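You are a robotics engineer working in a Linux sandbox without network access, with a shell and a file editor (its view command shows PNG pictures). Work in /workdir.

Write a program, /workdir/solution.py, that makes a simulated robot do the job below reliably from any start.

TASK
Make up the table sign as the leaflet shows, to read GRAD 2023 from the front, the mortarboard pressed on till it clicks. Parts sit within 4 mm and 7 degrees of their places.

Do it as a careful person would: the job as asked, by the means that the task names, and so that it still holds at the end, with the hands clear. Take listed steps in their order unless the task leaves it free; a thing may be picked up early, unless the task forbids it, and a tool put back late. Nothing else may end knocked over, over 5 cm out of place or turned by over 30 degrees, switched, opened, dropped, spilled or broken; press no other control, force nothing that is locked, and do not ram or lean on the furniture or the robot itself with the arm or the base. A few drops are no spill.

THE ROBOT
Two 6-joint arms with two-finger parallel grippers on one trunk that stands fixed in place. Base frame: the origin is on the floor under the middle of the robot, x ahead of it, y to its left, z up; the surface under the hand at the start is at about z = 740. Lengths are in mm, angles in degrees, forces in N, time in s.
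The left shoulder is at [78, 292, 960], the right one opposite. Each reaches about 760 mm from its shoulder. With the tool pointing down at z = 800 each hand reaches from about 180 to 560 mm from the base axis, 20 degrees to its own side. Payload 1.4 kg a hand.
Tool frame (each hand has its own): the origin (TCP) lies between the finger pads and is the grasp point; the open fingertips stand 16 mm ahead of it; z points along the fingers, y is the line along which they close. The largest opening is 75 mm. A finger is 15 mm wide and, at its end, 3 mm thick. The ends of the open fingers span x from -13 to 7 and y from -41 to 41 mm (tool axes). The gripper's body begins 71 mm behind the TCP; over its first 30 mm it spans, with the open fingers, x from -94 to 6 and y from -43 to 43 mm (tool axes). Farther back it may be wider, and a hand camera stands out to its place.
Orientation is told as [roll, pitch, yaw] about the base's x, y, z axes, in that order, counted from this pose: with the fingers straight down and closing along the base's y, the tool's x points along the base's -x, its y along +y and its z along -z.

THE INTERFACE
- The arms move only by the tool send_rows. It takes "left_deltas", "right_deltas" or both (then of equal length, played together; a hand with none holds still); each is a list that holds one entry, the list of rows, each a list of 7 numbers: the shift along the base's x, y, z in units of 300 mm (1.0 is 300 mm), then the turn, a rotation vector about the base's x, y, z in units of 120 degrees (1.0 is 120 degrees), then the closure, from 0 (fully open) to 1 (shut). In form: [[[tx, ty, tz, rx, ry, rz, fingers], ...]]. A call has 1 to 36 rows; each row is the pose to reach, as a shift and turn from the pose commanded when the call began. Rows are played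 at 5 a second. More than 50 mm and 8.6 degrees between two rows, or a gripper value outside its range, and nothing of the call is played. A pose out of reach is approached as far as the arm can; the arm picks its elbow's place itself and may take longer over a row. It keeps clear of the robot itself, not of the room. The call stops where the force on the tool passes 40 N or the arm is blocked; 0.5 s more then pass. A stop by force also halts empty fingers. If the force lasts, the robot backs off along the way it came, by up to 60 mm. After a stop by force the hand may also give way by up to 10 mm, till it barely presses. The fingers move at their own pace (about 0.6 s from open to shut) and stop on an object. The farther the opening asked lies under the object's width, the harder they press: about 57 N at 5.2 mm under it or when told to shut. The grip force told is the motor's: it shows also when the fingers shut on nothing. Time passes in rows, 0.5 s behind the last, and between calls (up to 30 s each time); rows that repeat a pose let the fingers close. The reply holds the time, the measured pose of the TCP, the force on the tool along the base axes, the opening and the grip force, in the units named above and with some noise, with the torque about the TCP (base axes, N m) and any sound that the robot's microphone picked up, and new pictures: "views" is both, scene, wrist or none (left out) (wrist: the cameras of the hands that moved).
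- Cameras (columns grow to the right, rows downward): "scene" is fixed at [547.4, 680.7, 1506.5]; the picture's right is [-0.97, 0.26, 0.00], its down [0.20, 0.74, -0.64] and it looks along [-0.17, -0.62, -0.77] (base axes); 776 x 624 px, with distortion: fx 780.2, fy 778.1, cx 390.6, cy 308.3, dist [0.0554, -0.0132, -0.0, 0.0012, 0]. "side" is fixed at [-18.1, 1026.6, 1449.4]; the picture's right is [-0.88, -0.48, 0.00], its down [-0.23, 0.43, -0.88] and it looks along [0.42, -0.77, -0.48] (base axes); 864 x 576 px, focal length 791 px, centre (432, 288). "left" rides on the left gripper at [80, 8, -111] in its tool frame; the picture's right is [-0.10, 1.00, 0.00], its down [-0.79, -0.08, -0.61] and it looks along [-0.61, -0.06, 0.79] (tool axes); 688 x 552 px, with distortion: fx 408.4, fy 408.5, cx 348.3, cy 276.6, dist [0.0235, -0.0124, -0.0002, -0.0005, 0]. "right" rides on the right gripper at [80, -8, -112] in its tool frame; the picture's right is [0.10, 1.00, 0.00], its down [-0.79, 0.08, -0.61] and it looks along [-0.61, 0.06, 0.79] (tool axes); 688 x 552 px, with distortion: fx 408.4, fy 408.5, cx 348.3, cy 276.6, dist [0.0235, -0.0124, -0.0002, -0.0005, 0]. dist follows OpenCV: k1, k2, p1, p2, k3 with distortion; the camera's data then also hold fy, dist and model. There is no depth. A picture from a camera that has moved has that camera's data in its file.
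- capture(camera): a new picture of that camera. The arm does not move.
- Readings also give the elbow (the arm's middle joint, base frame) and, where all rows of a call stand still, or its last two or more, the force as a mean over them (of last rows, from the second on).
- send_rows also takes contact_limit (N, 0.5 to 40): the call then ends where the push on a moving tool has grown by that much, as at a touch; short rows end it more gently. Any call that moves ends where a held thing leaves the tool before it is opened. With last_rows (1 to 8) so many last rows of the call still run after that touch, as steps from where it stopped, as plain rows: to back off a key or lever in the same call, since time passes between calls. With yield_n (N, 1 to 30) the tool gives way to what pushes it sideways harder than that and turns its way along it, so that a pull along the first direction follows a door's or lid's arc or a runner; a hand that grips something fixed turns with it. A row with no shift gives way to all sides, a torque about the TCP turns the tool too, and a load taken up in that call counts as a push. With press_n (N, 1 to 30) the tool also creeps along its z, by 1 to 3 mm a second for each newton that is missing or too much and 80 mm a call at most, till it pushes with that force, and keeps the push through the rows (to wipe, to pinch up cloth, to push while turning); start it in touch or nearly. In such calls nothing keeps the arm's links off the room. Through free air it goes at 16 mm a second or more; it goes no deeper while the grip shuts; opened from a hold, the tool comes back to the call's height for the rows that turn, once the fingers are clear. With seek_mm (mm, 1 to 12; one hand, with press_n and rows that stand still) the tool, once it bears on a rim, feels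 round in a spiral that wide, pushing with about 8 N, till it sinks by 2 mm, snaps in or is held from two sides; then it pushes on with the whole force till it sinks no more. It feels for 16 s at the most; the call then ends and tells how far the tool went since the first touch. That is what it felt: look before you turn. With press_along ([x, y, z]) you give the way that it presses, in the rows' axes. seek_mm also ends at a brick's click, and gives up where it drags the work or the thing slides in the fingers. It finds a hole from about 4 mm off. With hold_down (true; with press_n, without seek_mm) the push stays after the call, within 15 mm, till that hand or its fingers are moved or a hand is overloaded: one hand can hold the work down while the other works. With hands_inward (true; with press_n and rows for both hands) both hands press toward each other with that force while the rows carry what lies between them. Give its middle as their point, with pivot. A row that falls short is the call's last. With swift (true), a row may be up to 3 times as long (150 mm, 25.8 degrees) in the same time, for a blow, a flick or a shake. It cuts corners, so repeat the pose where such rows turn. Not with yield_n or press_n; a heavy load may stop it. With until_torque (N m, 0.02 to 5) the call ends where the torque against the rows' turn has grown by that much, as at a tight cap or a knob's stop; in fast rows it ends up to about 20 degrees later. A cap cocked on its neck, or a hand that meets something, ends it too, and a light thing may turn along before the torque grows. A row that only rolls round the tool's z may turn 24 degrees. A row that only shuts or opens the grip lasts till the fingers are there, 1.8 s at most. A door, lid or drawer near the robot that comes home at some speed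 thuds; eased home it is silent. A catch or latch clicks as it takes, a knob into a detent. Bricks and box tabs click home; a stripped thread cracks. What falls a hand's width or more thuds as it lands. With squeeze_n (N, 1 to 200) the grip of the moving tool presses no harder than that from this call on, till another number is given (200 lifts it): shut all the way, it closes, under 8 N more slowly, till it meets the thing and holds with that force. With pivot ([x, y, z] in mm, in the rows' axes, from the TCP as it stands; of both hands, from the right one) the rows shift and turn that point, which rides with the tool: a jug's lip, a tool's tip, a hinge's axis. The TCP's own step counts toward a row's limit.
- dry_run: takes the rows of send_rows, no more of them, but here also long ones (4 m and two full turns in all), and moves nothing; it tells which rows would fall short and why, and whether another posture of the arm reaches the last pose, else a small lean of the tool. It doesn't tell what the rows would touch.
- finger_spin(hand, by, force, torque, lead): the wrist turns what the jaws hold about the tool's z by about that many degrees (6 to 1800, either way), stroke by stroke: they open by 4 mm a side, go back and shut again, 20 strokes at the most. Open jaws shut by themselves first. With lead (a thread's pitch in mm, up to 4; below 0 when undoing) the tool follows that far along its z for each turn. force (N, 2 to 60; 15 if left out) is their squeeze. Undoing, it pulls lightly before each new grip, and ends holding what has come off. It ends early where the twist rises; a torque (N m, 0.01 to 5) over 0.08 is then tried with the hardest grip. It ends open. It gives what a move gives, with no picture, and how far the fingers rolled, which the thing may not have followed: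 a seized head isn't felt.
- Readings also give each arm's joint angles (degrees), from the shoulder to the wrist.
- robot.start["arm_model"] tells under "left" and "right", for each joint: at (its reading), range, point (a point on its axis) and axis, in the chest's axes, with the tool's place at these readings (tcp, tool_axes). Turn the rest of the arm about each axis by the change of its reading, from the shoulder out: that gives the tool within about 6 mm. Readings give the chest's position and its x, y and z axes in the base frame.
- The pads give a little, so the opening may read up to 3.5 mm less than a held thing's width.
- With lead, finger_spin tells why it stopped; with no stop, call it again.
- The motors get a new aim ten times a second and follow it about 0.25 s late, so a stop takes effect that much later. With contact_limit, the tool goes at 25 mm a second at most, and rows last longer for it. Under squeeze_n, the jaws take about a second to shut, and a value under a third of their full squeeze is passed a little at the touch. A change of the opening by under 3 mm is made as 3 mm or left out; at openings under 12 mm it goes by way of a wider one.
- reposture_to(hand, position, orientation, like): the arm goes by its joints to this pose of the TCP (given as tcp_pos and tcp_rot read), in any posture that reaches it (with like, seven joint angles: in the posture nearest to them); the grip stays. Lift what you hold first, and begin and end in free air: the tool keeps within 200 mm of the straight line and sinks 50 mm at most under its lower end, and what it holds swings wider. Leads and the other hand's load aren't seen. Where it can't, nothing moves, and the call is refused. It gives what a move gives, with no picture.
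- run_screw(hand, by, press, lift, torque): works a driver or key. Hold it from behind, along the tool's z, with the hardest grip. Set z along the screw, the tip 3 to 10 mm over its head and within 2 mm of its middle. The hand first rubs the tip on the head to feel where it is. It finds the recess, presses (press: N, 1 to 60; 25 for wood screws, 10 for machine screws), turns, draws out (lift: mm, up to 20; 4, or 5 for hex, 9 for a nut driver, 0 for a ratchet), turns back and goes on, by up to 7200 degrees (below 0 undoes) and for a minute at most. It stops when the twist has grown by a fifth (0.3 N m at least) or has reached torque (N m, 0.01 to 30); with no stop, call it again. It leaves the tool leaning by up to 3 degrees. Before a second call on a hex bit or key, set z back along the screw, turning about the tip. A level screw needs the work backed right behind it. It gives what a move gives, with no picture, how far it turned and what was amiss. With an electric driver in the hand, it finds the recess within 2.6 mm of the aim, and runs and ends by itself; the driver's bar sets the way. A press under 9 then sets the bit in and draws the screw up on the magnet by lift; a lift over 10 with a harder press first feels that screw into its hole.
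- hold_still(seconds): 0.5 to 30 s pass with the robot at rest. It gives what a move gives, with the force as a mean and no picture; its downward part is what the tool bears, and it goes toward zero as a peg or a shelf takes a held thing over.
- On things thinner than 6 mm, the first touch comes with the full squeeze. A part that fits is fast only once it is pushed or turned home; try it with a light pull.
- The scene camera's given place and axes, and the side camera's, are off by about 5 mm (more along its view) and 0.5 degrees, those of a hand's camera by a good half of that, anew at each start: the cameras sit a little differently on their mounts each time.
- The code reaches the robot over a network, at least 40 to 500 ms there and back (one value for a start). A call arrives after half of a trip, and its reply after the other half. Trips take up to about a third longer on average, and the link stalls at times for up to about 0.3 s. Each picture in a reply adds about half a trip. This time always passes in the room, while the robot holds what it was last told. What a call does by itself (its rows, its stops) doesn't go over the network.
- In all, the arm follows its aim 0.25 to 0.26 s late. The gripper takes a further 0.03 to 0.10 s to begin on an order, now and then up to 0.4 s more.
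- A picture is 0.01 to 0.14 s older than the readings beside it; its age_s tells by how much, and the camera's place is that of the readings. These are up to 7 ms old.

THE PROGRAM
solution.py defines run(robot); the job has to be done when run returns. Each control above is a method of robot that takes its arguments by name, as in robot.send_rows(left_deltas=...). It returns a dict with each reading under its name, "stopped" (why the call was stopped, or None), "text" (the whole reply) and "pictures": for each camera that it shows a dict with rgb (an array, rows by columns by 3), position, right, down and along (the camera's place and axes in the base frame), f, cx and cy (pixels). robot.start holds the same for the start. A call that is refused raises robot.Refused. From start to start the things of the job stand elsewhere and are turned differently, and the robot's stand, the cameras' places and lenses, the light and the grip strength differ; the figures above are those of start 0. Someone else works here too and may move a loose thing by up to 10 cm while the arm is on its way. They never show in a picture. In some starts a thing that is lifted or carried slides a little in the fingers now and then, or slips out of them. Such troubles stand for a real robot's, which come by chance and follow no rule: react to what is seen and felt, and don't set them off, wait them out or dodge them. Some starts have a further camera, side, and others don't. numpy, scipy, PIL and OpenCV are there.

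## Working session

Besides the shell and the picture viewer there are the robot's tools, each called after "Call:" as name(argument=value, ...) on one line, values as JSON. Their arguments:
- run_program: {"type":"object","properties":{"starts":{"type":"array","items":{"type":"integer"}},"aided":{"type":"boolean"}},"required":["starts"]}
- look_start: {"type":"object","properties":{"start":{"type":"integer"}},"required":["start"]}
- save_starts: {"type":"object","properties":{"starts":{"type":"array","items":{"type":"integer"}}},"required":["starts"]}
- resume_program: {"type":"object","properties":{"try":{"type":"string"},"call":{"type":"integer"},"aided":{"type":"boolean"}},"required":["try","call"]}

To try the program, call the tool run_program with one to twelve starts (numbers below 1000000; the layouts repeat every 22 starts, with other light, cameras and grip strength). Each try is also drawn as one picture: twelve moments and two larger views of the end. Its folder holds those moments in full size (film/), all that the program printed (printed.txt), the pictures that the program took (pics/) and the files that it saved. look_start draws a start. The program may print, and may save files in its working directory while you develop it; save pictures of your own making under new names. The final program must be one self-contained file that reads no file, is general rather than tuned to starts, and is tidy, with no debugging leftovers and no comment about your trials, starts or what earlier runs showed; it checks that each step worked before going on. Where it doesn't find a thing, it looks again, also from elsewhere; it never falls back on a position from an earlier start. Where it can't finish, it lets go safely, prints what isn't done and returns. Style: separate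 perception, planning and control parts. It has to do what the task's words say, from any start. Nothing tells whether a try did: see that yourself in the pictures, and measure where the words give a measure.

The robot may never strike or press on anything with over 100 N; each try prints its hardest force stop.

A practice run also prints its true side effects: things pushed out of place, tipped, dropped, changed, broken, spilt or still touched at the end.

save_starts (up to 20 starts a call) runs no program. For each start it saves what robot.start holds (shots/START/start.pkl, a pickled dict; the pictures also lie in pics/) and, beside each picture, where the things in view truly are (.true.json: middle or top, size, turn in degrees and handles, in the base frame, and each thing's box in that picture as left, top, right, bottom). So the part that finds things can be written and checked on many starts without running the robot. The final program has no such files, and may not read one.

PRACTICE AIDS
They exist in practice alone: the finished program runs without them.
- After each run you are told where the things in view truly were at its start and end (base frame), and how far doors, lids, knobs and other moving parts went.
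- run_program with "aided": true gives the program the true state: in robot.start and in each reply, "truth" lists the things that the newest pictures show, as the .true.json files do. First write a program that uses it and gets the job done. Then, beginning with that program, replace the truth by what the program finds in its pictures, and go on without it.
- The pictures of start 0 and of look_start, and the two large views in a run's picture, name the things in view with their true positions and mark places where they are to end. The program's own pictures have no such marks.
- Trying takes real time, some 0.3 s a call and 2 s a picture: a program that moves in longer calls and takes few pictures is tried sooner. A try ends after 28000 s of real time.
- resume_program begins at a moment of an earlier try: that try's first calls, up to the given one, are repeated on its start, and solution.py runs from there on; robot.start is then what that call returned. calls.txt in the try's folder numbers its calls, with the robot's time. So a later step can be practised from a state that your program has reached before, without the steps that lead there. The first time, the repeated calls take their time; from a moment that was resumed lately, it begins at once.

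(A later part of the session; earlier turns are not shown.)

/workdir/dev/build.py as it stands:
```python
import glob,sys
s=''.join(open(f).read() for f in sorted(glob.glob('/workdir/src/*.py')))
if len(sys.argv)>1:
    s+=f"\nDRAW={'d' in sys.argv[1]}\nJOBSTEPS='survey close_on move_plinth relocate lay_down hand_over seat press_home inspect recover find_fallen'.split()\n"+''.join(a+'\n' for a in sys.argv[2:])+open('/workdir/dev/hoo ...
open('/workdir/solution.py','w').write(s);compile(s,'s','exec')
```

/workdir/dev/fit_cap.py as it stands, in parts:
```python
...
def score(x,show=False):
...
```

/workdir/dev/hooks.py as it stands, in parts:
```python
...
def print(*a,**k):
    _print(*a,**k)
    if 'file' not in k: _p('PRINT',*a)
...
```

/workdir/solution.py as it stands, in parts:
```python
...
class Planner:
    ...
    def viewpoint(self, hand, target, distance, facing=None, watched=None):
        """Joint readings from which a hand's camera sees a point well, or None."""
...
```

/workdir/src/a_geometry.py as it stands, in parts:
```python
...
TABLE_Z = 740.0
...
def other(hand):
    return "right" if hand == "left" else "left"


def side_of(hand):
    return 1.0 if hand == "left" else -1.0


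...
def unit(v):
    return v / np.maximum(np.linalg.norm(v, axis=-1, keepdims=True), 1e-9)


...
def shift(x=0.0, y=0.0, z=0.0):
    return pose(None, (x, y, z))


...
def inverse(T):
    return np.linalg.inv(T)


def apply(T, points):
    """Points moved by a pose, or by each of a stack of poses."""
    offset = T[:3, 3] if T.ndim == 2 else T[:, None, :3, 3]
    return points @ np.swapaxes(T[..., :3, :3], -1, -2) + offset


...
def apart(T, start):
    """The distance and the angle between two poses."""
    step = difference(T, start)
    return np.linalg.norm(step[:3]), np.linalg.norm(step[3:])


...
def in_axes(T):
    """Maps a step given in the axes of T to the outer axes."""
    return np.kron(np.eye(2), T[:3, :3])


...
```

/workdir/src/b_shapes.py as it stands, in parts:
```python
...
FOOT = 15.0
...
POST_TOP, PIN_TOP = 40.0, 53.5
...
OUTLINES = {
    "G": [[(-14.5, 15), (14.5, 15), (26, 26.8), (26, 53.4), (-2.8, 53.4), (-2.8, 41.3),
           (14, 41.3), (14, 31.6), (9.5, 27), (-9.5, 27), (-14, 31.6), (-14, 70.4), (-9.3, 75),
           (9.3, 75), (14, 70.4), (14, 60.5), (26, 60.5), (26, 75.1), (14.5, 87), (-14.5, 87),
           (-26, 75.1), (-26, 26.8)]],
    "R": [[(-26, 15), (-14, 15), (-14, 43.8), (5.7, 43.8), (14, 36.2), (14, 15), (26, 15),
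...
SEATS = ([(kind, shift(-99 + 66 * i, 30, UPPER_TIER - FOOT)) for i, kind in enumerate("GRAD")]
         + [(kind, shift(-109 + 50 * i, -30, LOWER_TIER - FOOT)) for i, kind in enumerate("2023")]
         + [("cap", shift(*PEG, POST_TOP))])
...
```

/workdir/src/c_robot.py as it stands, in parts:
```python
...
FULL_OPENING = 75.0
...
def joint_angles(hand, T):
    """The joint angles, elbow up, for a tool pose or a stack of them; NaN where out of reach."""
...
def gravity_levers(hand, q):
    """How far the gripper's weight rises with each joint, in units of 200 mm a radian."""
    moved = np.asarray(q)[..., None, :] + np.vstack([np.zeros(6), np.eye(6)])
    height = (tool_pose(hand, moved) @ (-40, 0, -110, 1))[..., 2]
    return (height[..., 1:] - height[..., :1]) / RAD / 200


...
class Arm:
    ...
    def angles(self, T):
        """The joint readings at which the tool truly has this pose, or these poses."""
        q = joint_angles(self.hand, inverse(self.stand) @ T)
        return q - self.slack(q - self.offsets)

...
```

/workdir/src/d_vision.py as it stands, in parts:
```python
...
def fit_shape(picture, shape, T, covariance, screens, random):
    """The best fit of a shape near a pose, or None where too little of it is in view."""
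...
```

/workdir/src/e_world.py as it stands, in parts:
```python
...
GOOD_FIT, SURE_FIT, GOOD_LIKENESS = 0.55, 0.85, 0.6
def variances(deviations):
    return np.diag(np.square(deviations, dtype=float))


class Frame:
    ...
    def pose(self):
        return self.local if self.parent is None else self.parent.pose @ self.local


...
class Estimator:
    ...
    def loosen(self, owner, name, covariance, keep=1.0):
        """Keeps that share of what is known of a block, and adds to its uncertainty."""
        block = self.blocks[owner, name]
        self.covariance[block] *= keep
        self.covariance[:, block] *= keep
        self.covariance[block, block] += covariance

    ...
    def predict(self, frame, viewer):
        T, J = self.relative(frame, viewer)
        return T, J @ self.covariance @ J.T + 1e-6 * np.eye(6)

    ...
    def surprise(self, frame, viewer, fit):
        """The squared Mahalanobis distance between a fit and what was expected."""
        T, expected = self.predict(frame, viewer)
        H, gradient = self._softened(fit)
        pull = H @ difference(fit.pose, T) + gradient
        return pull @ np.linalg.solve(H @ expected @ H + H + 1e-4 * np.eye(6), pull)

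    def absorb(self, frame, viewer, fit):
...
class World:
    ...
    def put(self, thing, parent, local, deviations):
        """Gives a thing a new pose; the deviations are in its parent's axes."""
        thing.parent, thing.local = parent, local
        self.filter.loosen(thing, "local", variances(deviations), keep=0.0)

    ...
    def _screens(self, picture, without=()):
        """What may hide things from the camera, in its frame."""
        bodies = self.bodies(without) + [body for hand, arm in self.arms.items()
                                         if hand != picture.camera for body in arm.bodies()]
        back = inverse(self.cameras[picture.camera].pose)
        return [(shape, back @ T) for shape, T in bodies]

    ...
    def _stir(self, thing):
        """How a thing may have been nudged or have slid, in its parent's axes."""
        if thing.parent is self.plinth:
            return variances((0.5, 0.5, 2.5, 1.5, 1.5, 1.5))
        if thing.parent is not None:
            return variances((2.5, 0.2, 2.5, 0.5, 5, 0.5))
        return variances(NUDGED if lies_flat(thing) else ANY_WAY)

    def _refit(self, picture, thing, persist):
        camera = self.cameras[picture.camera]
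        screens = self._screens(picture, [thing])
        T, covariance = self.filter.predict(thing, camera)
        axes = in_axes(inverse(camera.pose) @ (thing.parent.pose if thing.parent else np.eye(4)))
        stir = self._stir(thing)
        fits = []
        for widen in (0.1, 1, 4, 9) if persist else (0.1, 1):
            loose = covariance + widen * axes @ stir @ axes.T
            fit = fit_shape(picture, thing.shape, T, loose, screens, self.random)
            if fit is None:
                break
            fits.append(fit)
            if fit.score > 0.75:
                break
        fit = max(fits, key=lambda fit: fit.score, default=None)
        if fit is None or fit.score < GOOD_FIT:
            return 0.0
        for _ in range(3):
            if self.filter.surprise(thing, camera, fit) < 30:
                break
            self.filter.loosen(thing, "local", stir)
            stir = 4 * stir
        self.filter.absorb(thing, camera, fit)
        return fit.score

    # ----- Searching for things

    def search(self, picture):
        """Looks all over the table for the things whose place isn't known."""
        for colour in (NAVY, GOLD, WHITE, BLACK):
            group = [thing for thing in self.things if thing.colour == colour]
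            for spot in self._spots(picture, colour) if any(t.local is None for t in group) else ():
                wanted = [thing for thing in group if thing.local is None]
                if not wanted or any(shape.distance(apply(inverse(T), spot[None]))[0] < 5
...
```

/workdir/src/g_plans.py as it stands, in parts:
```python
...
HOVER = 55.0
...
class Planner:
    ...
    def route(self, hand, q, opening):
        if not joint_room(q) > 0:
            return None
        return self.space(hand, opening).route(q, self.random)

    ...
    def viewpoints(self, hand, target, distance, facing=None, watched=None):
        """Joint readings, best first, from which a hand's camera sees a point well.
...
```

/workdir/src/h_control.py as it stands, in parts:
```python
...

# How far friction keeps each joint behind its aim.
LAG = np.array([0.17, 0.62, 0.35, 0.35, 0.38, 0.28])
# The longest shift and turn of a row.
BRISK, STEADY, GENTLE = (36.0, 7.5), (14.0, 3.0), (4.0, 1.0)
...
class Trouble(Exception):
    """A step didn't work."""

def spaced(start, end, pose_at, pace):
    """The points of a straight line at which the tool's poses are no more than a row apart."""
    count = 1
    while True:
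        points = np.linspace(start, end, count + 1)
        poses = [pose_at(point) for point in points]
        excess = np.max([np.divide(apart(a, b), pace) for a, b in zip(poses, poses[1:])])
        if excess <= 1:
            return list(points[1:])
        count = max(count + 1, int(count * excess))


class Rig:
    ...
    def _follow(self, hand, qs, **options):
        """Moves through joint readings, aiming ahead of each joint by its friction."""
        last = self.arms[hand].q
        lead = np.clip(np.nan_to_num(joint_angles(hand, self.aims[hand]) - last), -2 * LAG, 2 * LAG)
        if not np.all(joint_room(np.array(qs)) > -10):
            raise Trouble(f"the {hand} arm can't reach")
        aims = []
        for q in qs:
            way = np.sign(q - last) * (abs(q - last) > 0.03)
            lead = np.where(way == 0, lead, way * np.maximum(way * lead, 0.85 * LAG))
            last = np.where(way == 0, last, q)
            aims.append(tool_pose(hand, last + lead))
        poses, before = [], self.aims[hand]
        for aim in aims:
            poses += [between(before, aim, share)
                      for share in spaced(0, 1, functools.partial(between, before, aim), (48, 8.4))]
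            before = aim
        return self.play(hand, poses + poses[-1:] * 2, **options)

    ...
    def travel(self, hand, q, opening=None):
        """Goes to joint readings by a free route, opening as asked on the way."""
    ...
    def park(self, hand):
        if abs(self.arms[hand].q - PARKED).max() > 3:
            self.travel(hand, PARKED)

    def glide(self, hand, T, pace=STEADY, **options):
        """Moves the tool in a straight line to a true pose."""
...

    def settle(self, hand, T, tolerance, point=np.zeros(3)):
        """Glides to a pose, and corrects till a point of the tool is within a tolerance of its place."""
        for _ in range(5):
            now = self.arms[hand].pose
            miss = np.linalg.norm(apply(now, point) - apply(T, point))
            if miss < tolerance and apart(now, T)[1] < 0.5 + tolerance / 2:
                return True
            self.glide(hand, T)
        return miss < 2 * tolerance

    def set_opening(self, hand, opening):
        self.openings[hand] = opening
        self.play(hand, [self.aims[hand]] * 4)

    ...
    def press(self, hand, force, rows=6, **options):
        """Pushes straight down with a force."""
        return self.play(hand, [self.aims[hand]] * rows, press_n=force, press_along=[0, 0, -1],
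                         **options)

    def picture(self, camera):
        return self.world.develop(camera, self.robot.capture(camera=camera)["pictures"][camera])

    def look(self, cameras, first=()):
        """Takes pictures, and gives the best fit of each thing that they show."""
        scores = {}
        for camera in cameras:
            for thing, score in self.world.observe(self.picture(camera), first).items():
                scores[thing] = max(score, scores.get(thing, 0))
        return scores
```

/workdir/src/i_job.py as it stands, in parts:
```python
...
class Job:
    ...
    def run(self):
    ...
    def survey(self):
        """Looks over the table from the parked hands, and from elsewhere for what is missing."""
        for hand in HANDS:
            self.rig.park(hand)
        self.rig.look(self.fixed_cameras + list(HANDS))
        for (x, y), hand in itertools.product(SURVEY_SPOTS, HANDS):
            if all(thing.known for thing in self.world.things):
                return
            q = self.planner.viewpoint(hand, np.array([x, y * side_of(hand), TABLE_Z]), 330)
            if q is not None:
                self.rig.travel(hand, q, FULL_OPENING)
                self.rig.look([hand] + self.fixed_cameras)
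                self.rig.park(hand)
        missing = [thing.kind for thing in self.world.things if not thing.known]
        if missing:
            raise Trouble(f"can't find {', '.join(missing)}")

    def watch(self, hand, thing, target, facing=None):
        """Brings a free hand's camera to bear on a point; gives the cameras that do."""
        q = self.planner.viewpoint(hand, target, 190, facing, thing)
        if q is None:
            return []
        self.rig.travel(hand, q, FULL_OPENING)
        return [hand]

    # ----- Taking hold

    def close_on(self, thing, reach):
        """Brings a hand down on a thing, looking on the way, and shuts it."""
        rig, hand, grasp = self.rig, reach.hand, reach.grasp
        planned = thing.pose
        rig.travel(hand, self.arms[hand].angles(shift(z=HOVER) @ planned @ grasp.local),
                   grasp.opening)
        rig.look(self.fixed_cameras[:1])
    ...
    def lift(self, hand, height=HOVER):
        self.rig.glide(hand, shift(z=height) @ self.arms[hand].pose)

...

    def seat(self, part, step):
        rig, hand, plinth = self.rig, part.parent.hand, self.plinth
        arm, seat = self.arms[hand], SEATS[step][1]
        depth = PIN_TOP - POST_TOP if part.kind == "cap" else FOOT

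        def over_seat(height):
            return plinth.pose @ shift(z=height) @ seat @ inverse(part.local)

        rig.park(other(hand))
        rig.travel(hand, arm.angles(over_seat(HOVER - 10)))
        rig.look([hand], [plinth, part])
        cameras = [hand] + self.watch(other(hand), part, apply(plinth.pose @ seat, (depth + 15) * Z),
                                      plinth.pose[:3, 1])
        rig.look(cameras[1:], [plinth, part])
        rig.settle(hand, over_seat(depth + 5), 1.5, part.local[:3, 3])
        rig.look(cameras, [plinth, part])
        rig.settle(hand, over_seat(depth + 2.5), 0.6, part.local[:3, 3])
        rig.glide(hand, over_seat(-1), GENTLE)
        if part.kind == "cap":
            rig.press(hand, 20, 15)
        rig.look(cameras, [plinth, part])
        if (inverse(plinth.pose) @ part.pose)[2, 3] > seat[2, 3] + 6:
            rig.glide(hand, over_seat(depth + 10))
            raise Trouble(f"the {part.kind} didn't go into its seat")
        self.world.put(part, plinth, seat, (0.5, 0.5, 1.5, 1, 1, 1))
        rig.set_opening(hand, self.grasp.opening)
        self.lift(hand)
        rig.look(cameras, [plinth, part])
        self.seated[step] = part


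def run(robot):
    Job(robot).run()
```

View /tmp/m.png

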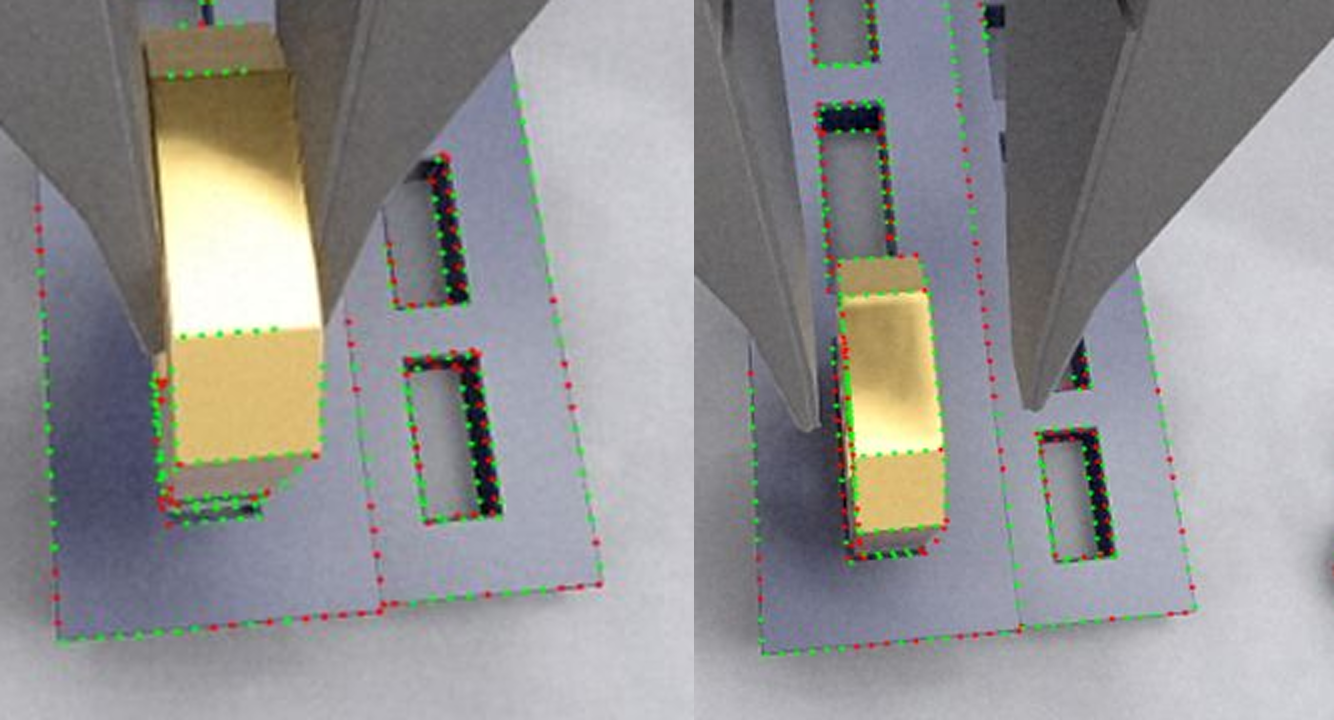

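```bash
cd /workdir; python3 - <<'EOF'
p='/workdir/src/e_world.py';s=open(p).read()
a=s.index('    def _refit(');b=s.index('    # ----- Searching for things')
s=s[:a]+'''    def _refit(self, picture, thing, persist):
        """Fits a thing near its pose, farther off only if need be, and gives the fit's score."""
        camera = self.cameras[picture.camera]
        screens = self._screens(picture, [thing])
        T, covariance = self.filter.predict(thing, camera)
        axes = in_axes(inverse(camera.pose) @ (thing.parent.pose if thing.parent else np.eye(4)))
        stir = self._stir(thing)
        # Seen edge on, a character fits wrong poses nearly as well as its own.
        edge_on = thing.kind in OUTLINES and abs(unit(apply(T, thing.shape.centre)) @ T[:3, 1]) < 0.3
        best = None
        for widen in (0.05,) if edge_on else (0.1, 1, 4, 9) if persist else (0.1, 1):
            loose = covariance + widen * axes @ stir @ axes.T
            fit = fit_shape(picture, thing.shape, T, loose, screens, self.random)
            if fit is None:
                break
            if best is None or fit.score > best.score + 0.07:
                best = fit
            if best.score > 0.72:
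                break
        if best is None or best.score < GOOD_FIT:
            return 0.0
        for _ in range(3):
            if self.filter.surprise(thing, camera, best) < 30:
                break
            if edge_on:
                return 0.0
            self.filter.loosen(thing, "local", stir)
            stir = 4 * stir
        self.filter.absorb(thing, camera, best)
        return best.score

'''+s[b:]
s=s.replace("return variances((0.5, 0.5, 2.5, 1.5, 1.5, 1.5))","return variances((0.4, 0.3, 2.5, 1.2, 1.2, 0.8))")
open(p,'w').write(s)

p='/workdir/src/h_control.py';s=open(p).read()
s=s.replace('''# How far friction keeps each joint behind its aim.
LAG = np.array([0.17, 0.62, 0.35, 0.35, 0.38, 0.28])
''','')
s=s.replace('''def spaced(''','''def friction_lag(hand, q, way):
    """How far friction keeps each joint behind its aim as it turns one way or the other."""
    load = abs(gravity_levers(hand, q))
    return ((0.16, 0, 0, 0.26, 0.28, 0.22)
            + load * np.where(way > 0, (0, 0.28, 0.21, 0.3, 0.3, 0), (0, 0.4, 0.31, 0.3, 0.3, 0)))


def spaced(''')
s=s.replace("np.clip(np.nan_to_num(joint_angles(hand, self.aims[hand]) - last), -2 * LAG, 2 * LAG)","np.nan_to_num(joint_angles(hand, self.aims[hand]) - last)")
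s=s.replace('''            lead = np.where(way == 0, lead, way * np.maximum(way * lead, 0.85 * LAG))
''','''            lag = friction_lag(hand, q, way)
            lead = np.where(way == 0, lead, way * np.clip(way * lead, 0.9 * lag, 2.2 * lag))
''')
a=s.index('    def settle(');b=s.index('    def set_opening(')
s=s[:a]+'''    def settle(self, hand, T, tolerance, point=(0.0, 0.0, 0.0), slack=1.0):
        """Glides to a pose, and corrects till a point of the tool is within a tolerance of its place.

        Its height may be off by slack times as much.
        """
        for count in range(6):
            now = self.arms[hand].pose
            miss = np.linalg.norm((apply(now, point) - apply(T, point)) / (1, 1, slack))
            if miss < tolerance * (1 + 0.1 * count) and apart(now, T)[1] < 0.6 + tolerance / 2:
                return
            if count >= 2 and apart(now, T)[0] > 6:
                raise Trouble(f"the {hand} hand is held up")
            self.glide(hand, T)

'''+s[b:]
open(p,'w').write(s)

p='/workdir/src/i_job.py';s=open(p).read()
a=s.index('    def seat(');b=s.index('def run(robot)')
s=s[:a]+'''    def seat(self, part, step):
        rig, hand, plinth = self.rig, part.parent.hand, self.plinth
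        arm, seat = self.arms[hand], SEATS[step][1]
        depth = PIN_TOP - POST_TOP if part.kind == "cap" else FOOT

        def over_seat(height):
            return plinth.pose @ shift(z=height) @ seat @ inverse(part.local)

        def height():
            return (inverse(plinth.pose @ seat) @ part.pose)[2, 3]

        rig.park(other(hand))
        rig.travel(hand, arm.angles(over_seat(HOVER - 10)))
        rig.look([hand], [plinth, part])
        cameras = self.watch(other(hand), part.middle, 190, plinth.pose[:3, 1], part) + [hand]
        for attempt in range(4):
            seen = rig.look(cameras, [plinth, part])
            if plinth not in seen or part not in seen:
                raise Trouble(f"can't see the {part.kind} over its seat")
            rig.settle(hand, over_seat(depth + 6), 2.0, part.local[:3, 3], slack=1.5)
            rig.look([hand], [plinth, part])
            rig.settle(hand, over_seat(depth + 3.5), 0.6, part.local[:3, 3], slack=4)
            rig.glide(hand, over_seat(-1), GENTLE)
            if height() > 6:
                rig.press(hand, 8, seek_mm=3 + attempt)
            if height() < 6:
                break
            rig.glide(hand, over_seat(depth + 15))
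        else:
            raise Trouble(f"the {part.kind} didn't go into its seat")
        if part.kind == "cap":
            rig.press(hand, 20, 15)
        self.world.put(part, plinth, seat, (0.3, 0.2, 1.5, 1, 1, 1))
        rig.set_opening(hand, self.grasp.opening)
        self.lift(hand)
        rig.look(cameras, [plinth, part])
        self.seated[step] = part


'''+s[b:]
a=s.index('    def watch(');b=s.index('    # ----- Taking hold')
s=s[:a]+'''    def watch(self, hand, target, distance, facing=None, thing=None):
        """Brings a free hand's camera to bear on a point; gives the cameras that do."""
        for q in itertools.islice(self.planner.viewpoints(hand, target, distance, facing, thing), 3):
            if self.planner.route(hand, q, FULL_OPENING) is not None:
                self.rig.travel(hand, q, FULL_OPENING)
                return [hand]
        return []

'''+s[b:]
s=s.replace('''            q = self.planner.viewpoint(hand, np.array([x, y * side_of(hand), TABLE_Z]), 330)
            if q is not None:
                self.rig.travel(hand, q, FULL_OPENING)
''','''            if self.watch(hand, np.array([x, y * side_of(hand), TABLE_Z]), 330):
''')
open(p,'w').write(s)
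EOF
python3 dev/build.py d MOST_TROUBLES=4
```

```text
(no output)
```

Call:
run_program(starts=[4,1,9,2])

```text
start 4: the program ran to its end; ended at 783 s after 419 calls; force stops 0; side effects: sg hat is still touched; picture: runs/010_start4/film.png
truly, at the start (base frame, mm): sign plinth middle [372.0, -19.0, 779.0], turned -152.0 degrees; g-shaped letter middle [577.0, -365.0, 748.0], turned -94.0 degrees; r-shaped letter middle [626.0, 142.0, 748.0], turned -81.0 degrees; a-shaped letter middle [568.0, -265.0, 748.0], turned -89.0 degrees; d-shaped letter middle [621.0, 262.0, 748.0], turned -105.0 degrees; two-shaped numeral middle [546.0, -187.0, 748.0], turned -83.0 degrees; zero-shaped numeral middle [512.0, 269.0, 748.0], turned -111.0 degrees; two-shaped numeral middle [413.0, 164.0, 748.0], turned -89.0 degrees; three-shaped numeral middle [452.0, -252.0, 748.0], turned -102.0 degrees; mortarboard middle [329.0, -245.0, 751.0], turned -15.0 degrees
truly, at the end (base frame, mm): sign plinth middle [372.0, -19.0, 779.0], turned -152.0 degrees; g-shaped letter middle [473.0, 2.0, 846.0], turned -151.0 degrees; r-shaped letter middle [415.0, -29.0, 846.0], turned -151.0 degrees; a-shaped letter middle [357.0, -61.0, 846.0], turned -152.0 degrees; d-shaped letter middle [299.0, -92.0, 846.0], turned -151.0 degrees; two-shaped numeral middle [453.0, 59.0, 781.0], turned -152.0 degrees; zero-shaped numeral middle [409.0, 36.0, 781.0], turned -151.0 degrees; two-shaped numeral middle [365.0, 12.0, 781.0], turned -152.0 degrees; three-shaped numeral middle [321.0, -12.0, 781.0], turned -152.0 degrees; mortarboard middle [281.0, -390.0, 1028.0], turned 89.0 degrees
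Trying again: the 2 isn't where it was.
Trying again: the right hand is held up.
Trying again: the right hand is held up.
Trying again: the right hand is held up.
calls 419 pics 188 clock 783 cpu 91

start 1: the program ran to its end; ended at 259 s after 148 calls; force stops 0; side effects: none; picture: runs/010_start1/film.png
truly, at the start (base frame, mm): sign plinth middle [450.0, -1.0, 779.0], turned 180.0 degrees; g-shaped letter middle [576.0, -414.0, 748.0], turned -90.0 degrees; r-shaped letter middle [584.0, 134.0, 748.0], turned -79.0 degrees; a-shaped letter middle [624.0, -264.0, 748.0], turned -104.0 degrees; d-shaped letter middle [701.0, 173.0, 748.0], turned -101.0 degrees; two-shaped numeral middle [509.0, -206.0, 748.0], turned -89.0 degrees; zero-shaped numeral middle [480.0, 217.0, 748.0], turned -76.0 degrees; two-shaped numeral middle [583.0, 229.0, 748.0], turned -124.0 degrees; three-shaped numeral middle [380.0, -248.0, 748.0], turned -88.0 degrees; mortarboard middle [392.0, -150.0, 751.0], turned -138.0 degrees
truly, at the end (base frame, mm): sign plinth middle [342.0, 97.0, 779.0], turned 122.0 degrees; g-shaped letter middle [369.0, -3.0, 846.0], turned 122.0 degrees; r-shaped letter middle [334.0, 53.0, 846.0], turned 122.0 degrees; a-shaped letter middle [619.0, -266.0, 748.0], turned -104.0 degrees; d-shaped letter middle [701.0, 173.0, 748.0], turned -101.0 degrees; two-shaped numeral middle [509.0, -206.0, 748.0], turned -89.0 degrees; zero-shaped numeral middle [480.0, 217.0, 748.0], turned -76.0 degrees; two-shaped numeral middle [583.0, 229.0, 748.0], turned -124.0 degrees; three-shaped numeral middle [380.0, -248.0, 748.0], turned -88.0 degrees; mortarboard middle [392.0, -150.0, 751.0], turned -138.0 degrees
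Trying again: the A slipped from the right hand.
Trying again: the A isn't where it was.
Trying again: the A isn't where it was.
Trying again: the A isn't where it was.
calls 148 pics 77 clock 259 cpu 48

start 9: the program ran to its end; ended at 56 s after 22 calls; force stops 0; side effects: sg hat is still touched; picture: runs/010_start9/film.png
truly, at the start (base frame, mm): sign plinth middle [572.0, -80.0, 779.0], turned -93.0 degrees; g-shaped letter middle [589.0, -405.0, 748.0], turned -128.0 degrees; r-shaped letter middle [629.0, 157.0, 748.0], turned -97.0 degrees; a-shaped letter middle [565.0, -310.0, 748.0], turned -92.0 degrees; d-shaped letter middle [584.0, 256.0, 748.0], turned -100.0 degrees; two-shaped numeral middle [329.0, -236.0, 748.0], turned -76.0 degrees; zero-shaped numeral middle [467.0, 241.0, 748.0], turned -75.0 degrees; two-shaped numeral middle [479.0, 168.0, 748.0], turned -92.0 degrees; three-shaped numeral middle [402.0, -310.0, 748.0], turned -83.0 degrees; mortarboard middle [424.0, -169.0, 751.0], turned -11.0 degrees
truly, at the end (base frame, mm): sign plinth middle [572.0, -80.0, 779.0], turned -93.0 degrees; g-shaped letter middle [589.0, -405.0, 748.0], turned -128.0 degrees; r-shaped letter middle [629.0, 157.0, 748.0], turned -97.0 degrees; a-shaped letter middle [565.0, -310.0, 748.0], turned -92.0 degrees; d-shaped letter middle [584.0, 256.0, 748.0], turned -100.0 degrees; two-shaped numeral middle [329.0, -236.0, 748.0], turned -76.0 degrees; zero-shaped numeral middle [467.0, 241.0, 748.0], turned -75.0 degrees; two-shaped numeral middle [479.0, 168.0, 748.0], turned -92.0 degrees; three-shaped numeral middle [402.0, -310.0, 748.0], turned -83.0 degrees; mortarboard middle [332.0, -363.0, 1066.0], turned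 -85.0 degrees
Trying again: the right hand is held up.
Trying again: found no place for the cap.
Trying again: found no place for the cap.
Trying again: found no place for the cap.
calls 22 pics 13 clock 56 cpu 26

start 2: the program ran to its end; ended at 925 s after 469 calls; force stops 0; side effects: sg three is still touched; picture: runs/010_start2/film.png
truly, at the start (base frame, mm): sign plinth middle [516.0, 48.0, 779.0], turned -89.0 degrees; g-shaped letter middle [605.0, -293.0, 748.0], turned -122.0 degrees; r-shaped letter middle [562.0, 271.0, 748.0], turned -97.0 degrees; a-shaped letter middle [610.0, -167.0, 748.0], turned -49.0 degrees; d-shaped letter middle [577.0, 398.0, 748.0], turned -114.0 degrees; two-shaped numeral middle [399.0, -189.0, 748.0], turned -112.0 degrees; zero-shaped numeral middle [435.0, 334.0, 748.0], turned -103.0 degrees; two-shaped numeral middle [388.0, 223.0, 748.0], turned -123.0 degrees; three-shaped numeral middle [487.0, -186.0, 748.0], turned -75.0 degrees; mortarboard middle [390.0, -44.0, 751.0], turned 177.0 degrees
truly, at the end (base frame, mm): sign plinth middle [367.0, 24.0, 779.0], turned -84.0 degrees; g-shaped letter middle [387.0, 126.0, 846.0], turned -84.0 degrees; r-shaped letter middle [394.0, 60.0, 846.0], turned -84.0 degrees; a-shaped letter middle [400.0, -5.0, 846.0], turned -84.0 degrees; d-shaped letter middle [407.0, -71.0, 846.0], turned -85.0 degrees; two-shaped numeral middle [327.0, 130.0, 781.0], turned -84.0 degrees; zero-shaped numeral middle [331.0, 80.0, 781.0], turned -84.0 degrees; two-shaped numeral middle [336.0, 30.0, 781.0], turned -85.0 degrees; three-shaped numeral middle [298.0, -386.0, 1008.0], turned -89.0 degrees; mortarboard middle [309.0, 387.0, 751.0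], turned 0.0 degrees
Trying again: the A isn't where it was.
Trying again: the left hand is held up.
Trying again: the left hand is held up.
Trying again: the left hand is held up.
calls 469 pics 200 clock 925 cpu 120
```

```bash
cd /workdir; cat > dev/lg.sh <<'EOF'
#!/bin/bash
# usage: lg.sh run from_call to_call
awk -v a=$2 -v b=$3 '{n=substr($1,2)+0} /^\[/ && n>=a && n<=b' /workdir/runs/$1/log.txt | sed -E 's/ (G|R|A|D|2|0|3|ca):0\.[0-9]+//g; s/ err \[[-0-9., ]+\] \[/ [/; s/  +/ /g; s/\[ /[/g' | grep -v 'travel . \[-20. -5' | cut -c1-${4:-170}
EOF
chmod +x dev/lg.sh; grep -n "PRINT\|!!" runs/010_start*/log.txt | cut -c6-220; dev/lg.sh 010_start4 395 408; echo; dev/lg.sh 010_start9 8 22
```

```text
010_start1/log.txt:136:[122 217]    !! send_rows stopped in row 5 (right hand): the held thing left the tool; the commanded pose is now the measured one ['stopped in row 5 (right hand): the held thing left the tool;
010_start1/log.txt:137:[122 217] PRINT Trying again: the A slipped from the right hand.
010_start1/log.txt:149:[131 229] PRINT Trying again: the A isn't where it was.
010_start1/log.txt:161:[139 241] PRINT Trying again: the A isn't where it was.
010_start1/log.txt:173:[147 254] PRINT Trying again: the A isn't where it was.
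010_start2/log.txt:202:[184 383] PRINT Trying again: the A isn't where it was.
010_start2/log.txt:439:[410 809]    !! send_rows None []
010_start2/log.txt:485:[451 881] PRINT Trying again: the left hand is held up.
010_start2/log.txt:495:[459 898] PRINT Trying again: the left hand is held up.
010_start2/log.txt:505:[467 916] PRINT Trying again: the left hand is held up.
010_start4/log.txt:214:[197 348] PRINT Trying again: the 2 isn't where it was.
010_start4/log.txt:309:[285 520] PRINT Trying again: the right hand is held up.
010_start4/log.txt:439:[408 754]    !! send_rows None []
010_start4/log.txt:441:[409 756]    !! send_rows None []
010_start4/log.txt:443:[409 756] PRINT Trying again: the right hand is held up.
010_start4/log.txt:453:[417 770] PRINT Trying again: the right hand is held up.
010_start9/log.txt:27:[18 47]    !! send_rows None []
010_start9/log.txt:30:[20 49]    !! send_rows None []
010_start9/log.txt:32:[21 50]    !! send_rows None []
010_start9/log.txt:34:[21 50] PRINT Trying again: the right hand is held up.
010_start9/log.txt:36:[21 50] PRINT Trying again: found no place for the cap.
010_start9/log.txt:38:[21 50] PRINT Trying again: found no place for the cap.
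010_start9/log.txt:40:[21 50] PRINT Trying again: found no place for the cap.
010_start9/log.txt:41:[22 56]    !! send_rows None []
[395 723] pic 180 right | MISS ('NEW', ['cap']) cap[322.1 -244.1 751.1]@-15 0.3s
[395 723] confirm cap True
[396 727] glide r 32.3 err [0.9 -0.1 1.3 -0.2 -0.2 -0. ] F [0.5 -0.8 1. ] w 63.9
[397 727] pic 181 right ca*:0.89 cap[322.1 -244.1 751.2]@-15 0.1s
[398 729] glide r 19.7 err [1.3 0.1 0.4 -0.1 -0.1 0.1] F [-0.5 0.6 1.2] w 63.9
[399 730] grip r 54.0 52.9 True moved [0.1 -0. 0. -0. 0. -0. ]
[400 732] glide r 55.0 err [-2.8 0.1 0.3 -0.1 0.3 -0.1] F [-0.8 0. -2.3] w 52.9
[401 732] pic 182 right ca*:0.88 capheld[0.1 -0.1 -0.6 0.3 -0.4 0. ] 0.1s
[401 732] SEAT cap 8
[403 748] travel r [68. 35. 95. 60. 103. -49.] [255.2 -37.8 848.4]
[404 748] pic 183 right pl*:0.83 ca*:0.87 capseat[-1. -1.5 43.3 0.4 -0. -0.5] 0.3s
[405 752] travel l [-8. 11. 132. 42. 30. -51.] [290.4 202.8 871.4]
[406 752] pic 184 left pl*:0.73 ca*:0.61 capseat[-0.7 -2.1 40.9 -4.5 -0.2 -0.4] 0.4s
[407 752] pic 185 right pl*:0.98 ca*:0.82 capseat[-0.5 -1.8 42. 0.1 -0. -0.4] 0.3s
[408 754] !! send_rows None []
[408 754] glide r 22.6 err [-1. 0.7 20. -0.4 0. -0.3] F [0.3 -2.6 0.4] w 52.9

[8 18] pic 8 right pl:0.60 ('NEW', ['cap']) 1.7s
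[8 18] MOVE_PLINTH 
[8 18] SLIDE goal [330. 0.]@-93 clear [8] right x[0, 30, 82]z[-0.0, 0.71, -0.71]c-1o37 m24
[8 18] RELOCATE cap 8 goal [330. 0.]@-93 clear [8] right x[0, 30, 82]z[-0.0, 0.71, -0.71]c-1o37 m24
[8 18] CLOSE_ON cap right x[0, 3, 15]z[-0.0, 0.64, -0.77]c-1o75 m82
[9 30] travel r [10. 23. 120. 17. 54. -63.] [417.1 -207.6 819.9]
[10 30] pic 9 scene pl:0.89 ('LOST', ['cap']) 2.6s
[11 30] pic 10 right | MISS ('NEW', ['cap']) cap[419.1 -202.8 751.1]@-11 1.4s
[11 30] confirm cap True
[12 36] glide r 31.9 err [-1.1 0.7 -1.3 0.2 0.3 0.2] F [0. 0.2 1.8] w 75.0
[13 36] pic 11 right ca*:0.81 cap[419.8 -203. 751.1]@-11 0.2s
[14 38] glide r 18.7 err [0.5 1. 0.6 0.1 0.1 -0.1] F [0.1 0.2 1.2] w 75.0
[15 40] grip r 54.0 53.0 True moved [0.2 -0.2 -0.3 -0. -0.1 -0.1]
[16 42] glide r 55.0 err [-2.5 -0.7 -3.3 -0.3 0.4 -0. ] F [-0.5 -0.5 -1.2] w 53.0
[17 42] pic 12 right ca*:0.60 capheld[3.6 -0.7 -4.7 -0.6 0.6 -0.4] 0.4s
[17 42] LAY_DOWN cap 8 goal [330. 0.]@-93 clear [8] right x[0, 30, 82]z[-0.0, 0.71, -0.71]c-1o37 m24
[18 47] !! send_rows None []
[18 47] travel r [74. 59. 57. 20. 107. 20.] [286. 240.5 815.4]
[19 47] pic 13 right | MISS ('LOST', ['0']) capheld[3.6 -0.7 -4.7 -0.6 0.6 -0.4] 0.7s
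[20 49] !! send_rows None []
[20 49] glide r 56.9 err [1.5 -0.4 57.1 -0.1 0.1 -0.1] F [-1.6 -3.9 -0.1] w 53.0
[21 50] !! send_rows None []
[21 50] glide r 57.2 err [1.5 -0.4 57.1 -0.1 0.1 -0.1] F [-1.8 -4.3 0.5] w 53.0
[21 50] PRINT Trying again: the right hand is held up.
[21 50] LAY_DOWN cap 0 
[21 50] PRINT Trying again: found no place for the cap.
[21 50] LAY_DOWN cap 0 
[21 50] PRINT Trying again: found no place for the cap.
[21 50] LAY_DOWN cap 0 
[21 50] PRINT Trying again: found no place for the cap.
[22 56] !! send_rows None []
```

```bash
cd /workdir/runs; sed -n '18,21p' 010_start9/calls.txt | cut -c1-400; ls 010_start9 | head -30; python3 - <<'EOF'
import pickle
M=pickle.load(open('/workdir/runs/010_start9/moves.pkl','rb'))
for n,k,r,a in M[-4:]: print({x:y for x,y in r.items() if not x.startswith('left')})
EOF
cd ..; dev/lg.sh 010_start2 404 459 150; dev/lg.sh 010_start4 277 286 150
```

```text
18 47.1 s send_rows
19 47.2 s capture
20 48.7 s send_rows
21 49.5 s send_rows
calls.txt
film
film.png
log.txt
moves.pkl
o001_scene.jpg
o002_side.jpg
o003_left.jpg
o004_right.jpg
o005_scene.jpg
o006_side.jpg
o007_left.jpg
o008_right.jpg
o009_scene.jpg
o010_right.jpg
o011_right.jpg
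o012_right.jpg
o013_right.jpg
pics
printed.txt
solution.py
{'stopped': None, 'clock': 47.1, 'right_tcp_pos': [269.3, 289.4, 833.8], 'right_tcp_rot': [2.2, -44.9, 47.1], 'right_force': [-2.2, -8.9, -0.2], 'right_wrist_torque': [0.04, -0.01, 0.07], 'right_width': 53.0, 'right_gripper_force': 51.5, 'right_joint angles': [73.4, 59.9, 0.0, 56.5, 21.1, 106.1, 19.1], 'right_elbow': [130.9, -62.2, 1092.0], 'right hand out of reach, approached as far as the arm can': "row 20 (row 20: the arm would meet the robot's body; short by 3.0 mm and 0.0 degrees)", "right joints allow a turn about the tool's z of": [0.0, -60.0], 'chest position': [0.0, 0.2, 960.0], 'chest axes': [[1.0, 0.0, 0.0], [0.0, 1.0, 0.0], [0.0, 0.0, 1.0]]}
{'stopped': None, 'clock': 48.7, 'right_tcp_pos': [269.5, 289.6, 834.1], 'right_tcp_rot': [2.3, -44.9, 47.1], 'right_force': [-1.6, -3.9, -0.1], 'right_wrist_torque': [0.01, 0.04, 0.02], 'right_width': 53.0, 'right_gripper_force': 52.2, 'right_joint angles': [73.4, 59.9, 0.0, 56.5, 21.1, 106.1, 19.1], 'right_elbow': [130.9, -62.2, 1092.0], 'right hand out of reach, approached as far as the arm can': "row 1 (row 1: the arm would meet the robot's body; short by 15.0 mm and 0.0 degrees)", "right joints allow a turn about the tool's z of": [0.0, -60.0], 'chest position': [0.0, 0.2, 960.0], 'chest axes': [[1.0, 0.0, 0.0], [0.0, 1.0, 0.0], [0.0, 0.0, 1.0]]}
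{'stopped': None, 'clock': 49.5, 'right_tcp_pos': [269.5, 289.6, 834.1], 'right_tcp_rot': [2.3, -44.9, 47.1], 'right_force': [-1.8, -4.3, 0.5], 'right_wrist_torque': [-0.02, 0.01, 0.06], 'right_width': 53.0, 'right_gripper_force': 51.6, 'right_joint angles': [73.4, 59.9, 0.0, 56.5, 21.1, 106.1, 19.1], 'right_elbow': [130.9, -62.2, 1092.0], 'right hand out of reach, approached as far as the arm can': "row 1 (row 1: the arm would meet the robot's body; short by 33.0 mm and 1.0 degrees)", "right joints allow a turn about the tool's z of": [0.0, -60.0], 'chest position': [0.0, 0.2, 960.0], 'chest axes': [[1.0, 0.0, 0.0], [0.0, 1.0, 0.0], [0.0, 0.0, 1.0]]}
{'stopped': None, 'clock': 56.3, 'right_tcp_pos': [340.5, -366.1, 1080.6], 'right_tcp_rot': [-4.7, -12.2, 4.6], 'right_force': [4.5, 0.3, 2.6], 'right_wrist_torque': [-0.02, -0.07, -0.07], 'right_width': 53.0, 'right_gripper_force': 51.9, 'right_joint angles': [-10.2, 5.3, 0.0, 74.9, 86.8, 91.5, -14.5], 'right_elbow': [103.0, -308.1, 1222.8], 'right hand out of reach, approached as far as the arm can': 'row 30 (row 30: joint 4 at its end (1 is at the shoulder); short by 21.0 mm and 2.0 degrees)', "right joints allow a turn about the tool's z of": [140.0, -100.0], 'chest position': [0.0, 0.2, 960.0], 'chest axes': [[1.0, 0.0, 0.0], [0.0, 1.0, 0.0], [0.0, 0.0, 1.0]]}
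[404 790] glide l 50.0 err [-2.5 -0.6 -1.2 0.2 0.1 -0.4] F [0.8 -2.2 -1.4] w 58.1
[405 790] pic 176 left 2*:0.89 2held[0.4 -0.2 0.3 -0.4 0. -0.1] 0.1s
[406 790] pic 177 right 2*:0.75 pl:0.82 2held[0.2 -0.1 0.2 -0.4 0.1 0.4] 0.2s
[406 790] SEAT 2 6
[408 804] travel r [56. 45. 71. 60. 90. -40.] [336.5 30. 850.8]
[409 804] pic 178 right pl*:0.73 2*:0.81 2seat[-1.5 -1.3 45.4 0.3 0.3 0.2] 0.2s
[410 809] !! send_rows None []
[410 809] travel l [6. 13. 101. 64. 44. -87.] [381.2 202.4 962.7]
[411 809] pic 179 left pl*:0.83 2*:0.77 2seat[-1.9 -1.3 45.5 0.3 0.5 0.3] 0.2s
[412 809] pic 180 right pl*:0.73 2*:0.77 2seat[-1.7 -1.2 45.5 0.4 0.3 0.3] 0.2s
[413 812] glide r 24.5 err [-1.1 2.2 0.3 0.2 -0.1 0.3] F [-1.3 -1.6 0.8] w 15.4
[414 814] glide r 2.5 err [-1.2 -2. -1.5 -0.4 0.3 0.2] F [0.1 0.7 0.2] w 15.4
[415 815] glide r 2.8 err [0.3 -1.5 -0.1 -0.2 0.2 -0.2] F [0. -0.1 -1.8] w 15.4
[416 815] pic 181 right pl*:0.67 2*:0.73 2seat[2.8 1.9 20.2 -0.1 -0.3 -0.4] 0.4s
[417 818] glide r 3.6 err [1.1 -0.4 -0. 0.3 -0.1 -0.5] F [0.8 2.3 -0.1] w 15.4
[418 819] glide r 1.2 err [-0.6 0.8 1.7 0.1 -0. 0. ] F [-1.8 -2.9 -0.1] w 15.4
[419 821] glide r 2.0 err [-0.7 0.5 -0.5 0.1 -0. 0.2] F [-1.3 -1.9 1. ] w 15.4
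[420 822] glide r 1.0 err [-0.8 -0. -1.9 -0.2 0.2 0.1] F [-1.9 -2.7 0. ] w 15.4
[421 824] glide r 2.1 err [-0.4 -0.2 -2.8 -0.2 0. -0. ] F [0.5 1. -1.2] w 15.4
[422 826] glide r 2.8 err [-0.7 -0.3 -0.4 -0.2 0.2 0.1] F [0.7 0.9 -1.6] w 15.4
[423 828] glide r 19.1 err [-0.1 -0.1 1.9 0.3 -0.2 -0.1] F [-0.8 1.2 1.1] w 15.4
[425 832] glide r 55.0 err [0.3 -1.3 0. -0.3 0.1 -0.3] F [-0.5 -0.3 -2.6] w 30.4
[426 832] pic 182 left pl*:0.69 2*:0.67 2seat[0. 0.1 0.6 0.2 -0.1 -0.3] 0.5s
[427 832] pic 183 right pl*:0.78 2*:0.88 2seat[0. 0.3 0.3 0.4 0.3 -0.5] 0.2s
[427 832] SURVEY
[430 844] pic 184 scene pl:0.73 0.2s
[431 844] pic 185 side pl:0.81 0.2s
[432 844] pic 186 left pl:0.91 0.1s
[433 844] pic 187 right pl:0.89 0.1s
[433 844] CLOSE_ON 3 right x[0, -2, 8]z[0.0, 1.0, 0.0]c-1o58 m103
[434 851] travel r [16. 46. 77. 53. 90. 1.] [463.6 -193.1 814.5]
[435 851] pic 188 scene pl:0.62 0.2s
[436 851] pic 189 right 3*:0.80 3[487. -185.5 748. ]@-75 0.1s
[436 851] confirm 3 True
[437 855] glide r 36.3 err [-2.7 0.2 -4.3 0.1 0.3 0.3] F [-0.5 -0.9 1.4] w 58.3
[438 855] pic 190 right 3*:0.76 3[487. -185.5 748. ]@-75 0.1s
[439 857] glide r 4.9 err [-1.4 0.3 -0.5 -0.2 0.5 0.1] F [1.3 0.5 -0.9] w 58.3
[440 858] glide r 19.6 err [0.5 0.5 1. -0. -0.5 -0. ] F [-0.7 0.3 0.8] w 58.3
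[441 860] grip r 36.0 35.1 True moved [-0.1 0.2 -0.1 0.1 0. -0.1]
[442 862] glide r 55.0 err [-1.3 -0.3 -2.9 -0. 0.2 0. ] F [-0.4 0.4 -1.8] w 35.1
[443 862] pic 191 right 3*:0.79 3held[-1.7 0.1 2. 0.2 -1. -0. ] 0.1s
[443 862] HAND_OVER 3 y[2, 0, 47]z[0.17, -0.0, -0.98]c-1o30 m50
[445 870] travel r [21. 38. 94. -0. 49. -58.] [555.9 -36.4 868.1]
[446 870] pic 192 right 3*:0.76 pl:0.67 3held[-1.1 0. 0.3 0.1 0.3 -0.1] 0.3s
[447 875] travel l [20. 38. 77. 26. 65. 23.] [525.4 55.9 933.4]
[448 875] pic 193 left 3*:0.71 3held[-1.1 -0. -0.1 0.2 0.2 -0.1] 0.1s
[449 875] pic 194 right 3*:0.75 pl:0.64 3held[-0.8 -0. -0.2 0.2 0.4 -0.2] 0.2s
[450 879] glide l 42.9 err [-3.5 23.6 1. 0.4 7.1 3.6] F [-0.9 0.4 1.3] w 30.0
[451 881] glide l 23.9 err [-3.8 22.5 2.6 0.7 7. 3.7] F [1.9 0. -0.5] w 30.0
[451 881] PRINT Trying again: the left hand is held up.
[451 881] HAND_OVER 3 y[2, 0, 47]z[0.17, -0.0, -0.98]c-1o30 m50
[453 888] travel r [21. 38. 94. -0. 49. -58.] [559.2 -34.4 869.9]
[454 888] pic 195 right 3*:0.78 pl:0.61 3held[-0.6 -0.1 -0.6 0.1 0.7 -0.2] 0.3s
[455 893] travel l [20. 38. 77. 25. 65. 23.] [525.9 57.2 937. ]
[456 893] pic 196 left 3*:0.73 3held[-0.7 -0.1 -0.8 0.2 1. -0.3] 0.1s
[457 893] pic 197 right 3*:0.76 pl:0.62 3held[-0.5 -0.1 -0.9 0.2 0.9 -0.3] 0.2s
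[458 896] glide l 42.0 err [-5.6 23.2 -2.5 0.5 7.5 3.5] F [-3.1 1.1 0.3] w 30.0
[459 898] glide l 24.0 err [-3.3 22.8 0.5 0.4 7. 3.7] F [4.1 -1.5 0.7] w 30.0
[459 898] PRINT Trying again: the left hand is held up.
[459 898] HAND_OVER 3 y[2, 0, 47]z[0.17, -0.0, -0.98]c-1o30 m50
[277 493] glide r 1.6 err [0.8 -0.4 1.5 -0.2 -0.2 -0.1] F [-0.6 -0.2 -1.4] w 15.4
[278 494] glide r 1.8 err [0.5 0.1 1.5 -0.1 -0.1 0. ] F [1.9 1.5 0.2] w 15.4
[279 497] glide r 21.0 err [1.1 1.6 14.3 0.6 -0.4 0. ] F [2. 2.5 8.2] w 15.4
[280 514] press r (8,) {'seek_mm': 3} moved [-0.5 1.6 -1.5 0.1 -1.6 -0.5] F [-0.7 -1.9 10. ]
[281 515] glide r 18.5 err [0.3 4.5 -15.7 0.6 -0.3 0.3] F [-2.2 -3. 3.4] w 15.4
[282 515] pic 129 left pl*:0.81 0*:0.81 0seat[-4.1 -3.3 16.4 -0.3 0.5 0.4] 0.3s
[283 515] pic 130 right pl*:0.70 0*:0.84 0seat[-4.2 -1.4 15.2 -0.2 0.6 0. ] 0.4s
[284 518] glide r 6.9 err [2.9 3.1 -5.5 0.4 -0.4 0.1] F [0. -0.1 3.2] w 15.4
[285 520] glide r 6.9 err [2.4 2.6 -6.2 0.6 -0.6 -0.1] F [2.6 2.5 5.4] w 15.4
[285 520] PRINT Trying again: the right hand is held up.
[285 520] SEAT 0 5
```

```bash
cd /workdir; cat > dev/t_oor.py <<'EOF'
import pickle,sys
for d in sys.argv[1:]:
    M=pickle.load(open(d+'/moves.pkl','rb'))
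    for n,k,r,a in M:
        for key,v in r.items():
            if key in('stopped','clock') or key.split('_')[0] in('left','right') or key.startswith('chest') or 'allow a turn' in key: continue
            print(d[5:],r['clock'],key[:22],str(v)[:150],[r[h+'_joint angles'] for h in('left','right') if key.startswith(h)])
EOF
python3 dev/t_oor.py runs/010_start{1,2,4}; grep -n "^\[44[5-9] \|^\[45[0-5] " runs/010_start2/log.txt | grep travel;  dev/lg.sh 010_start4 268 277 150
```

```text
010_start1 216.6 stopped in row 5 (righ the held thing left the tool; the commanded pose is now the measured one []
010_start2 808.8 left hand out of reach row 14 (row 14: the arm would meet the other arm; short by 4.0 mm and 1.0 degrees) [[3.6, 10.8, 0.0, 101.0, 64.8, 48.2, -80.6]]
010_start4 513.7 the right tool went si [0.5, 1.0, -0.4] []
010_start4 559.9 the right tool went si [0.3, 0.6, -0.3] []
010_start4 754.3 right hand out of reac row 1 (row 1: the arm would meet the robot's body; short by 9.0 mm and 0.0 degrees) [[67.4, 35.7, 0.0, 94.8, 60.3, 102.8, -49.6]]
010_start4 755.5 right hand out of reac row 3 (row 3: the arm would meet the robot's body; short by 5.0 mm and 1.0 degrees) [[67.4, 35.9, 0.0, 94.8, 60.4, 102.8, -49.6]]
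478:[445 870]    travel r [ 21.  38.  94.  -0.  49. -58.] err [-0.03, -0.1, 0.21, 0.44, 0.14, 0.05] [555.9 -36.4 868.1]
480:[447 875]    travel l [20. 38. 77. 26. 65. 23.] err [-2.48, 0.96, -4.17, 8.81, -1.32, 2.23] [525.4  55.9 933.4]
487:[452 886]    travel l [-20.  -5. 100.  78.  90. -20.] err [-3.52, 3.68, -3.82, 2.77, 3.37, 2.98] [ 270.8  418.1 1022.7]
488:[453 888]    travel r [ 21.  38.  94.  -0.  49. -58.] err [0.1, 0.06, -0.26, -0.23, 0.12, 0.05] [559.2 -34.4 869.9]
490:[455 893]    travel l [20. 38. 77. 25. 65. 23.] err [-2.54, 0.62, -3.44, 8.41, -1.55, 2.28] [525.9  57.2 937. ]
[269 482] travel r [44. 51. 59. 57. 91. 15.] [399.4 36.2 852.6]
[270 482] pic 125 right pl*:0.81 0*:0.74 0seat[1.1 -3.7 46.7 0.1 0.1 -0.1] 0.2s
[271 487] travel l [7. 2. 123. 29. 54. -9.] [358.4 166.4 918.9]
[272 487] pic 126 left pl*:0.79 0*:0.85 0seat[1.2 -3.5 46.7 0.1 0. -0. ] 0.3s
[273 487] pic 127 right pl*:0.78 0*:0.77 0seat[1.4 -3.3 46.5 0.2 -0.1 -0.3] 0.2s
[274 489] glide r 25.7 err [0.9 0.4 -0.5 0. -0.1 0.1] F [-0.3 0.6 1.2] w 15.4
[275 489] pic 128 right pl*:0.82 0*:0.78 0seat[-0.9 0.4 20.2 -0. 0. -0.2] 0.2s
[276 491] glide r 2.0 err [-0.2 -1. -1.2 -0.1 0.1 -0.1] F [0.3 1.1 -0.4] w 15.4
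[277 493] glide r 1.6 err [0.8 -0.4 1.5 -0.2 -0.2 -0.1] F [-0.6 -0.2 -1.4] w 15.4
```

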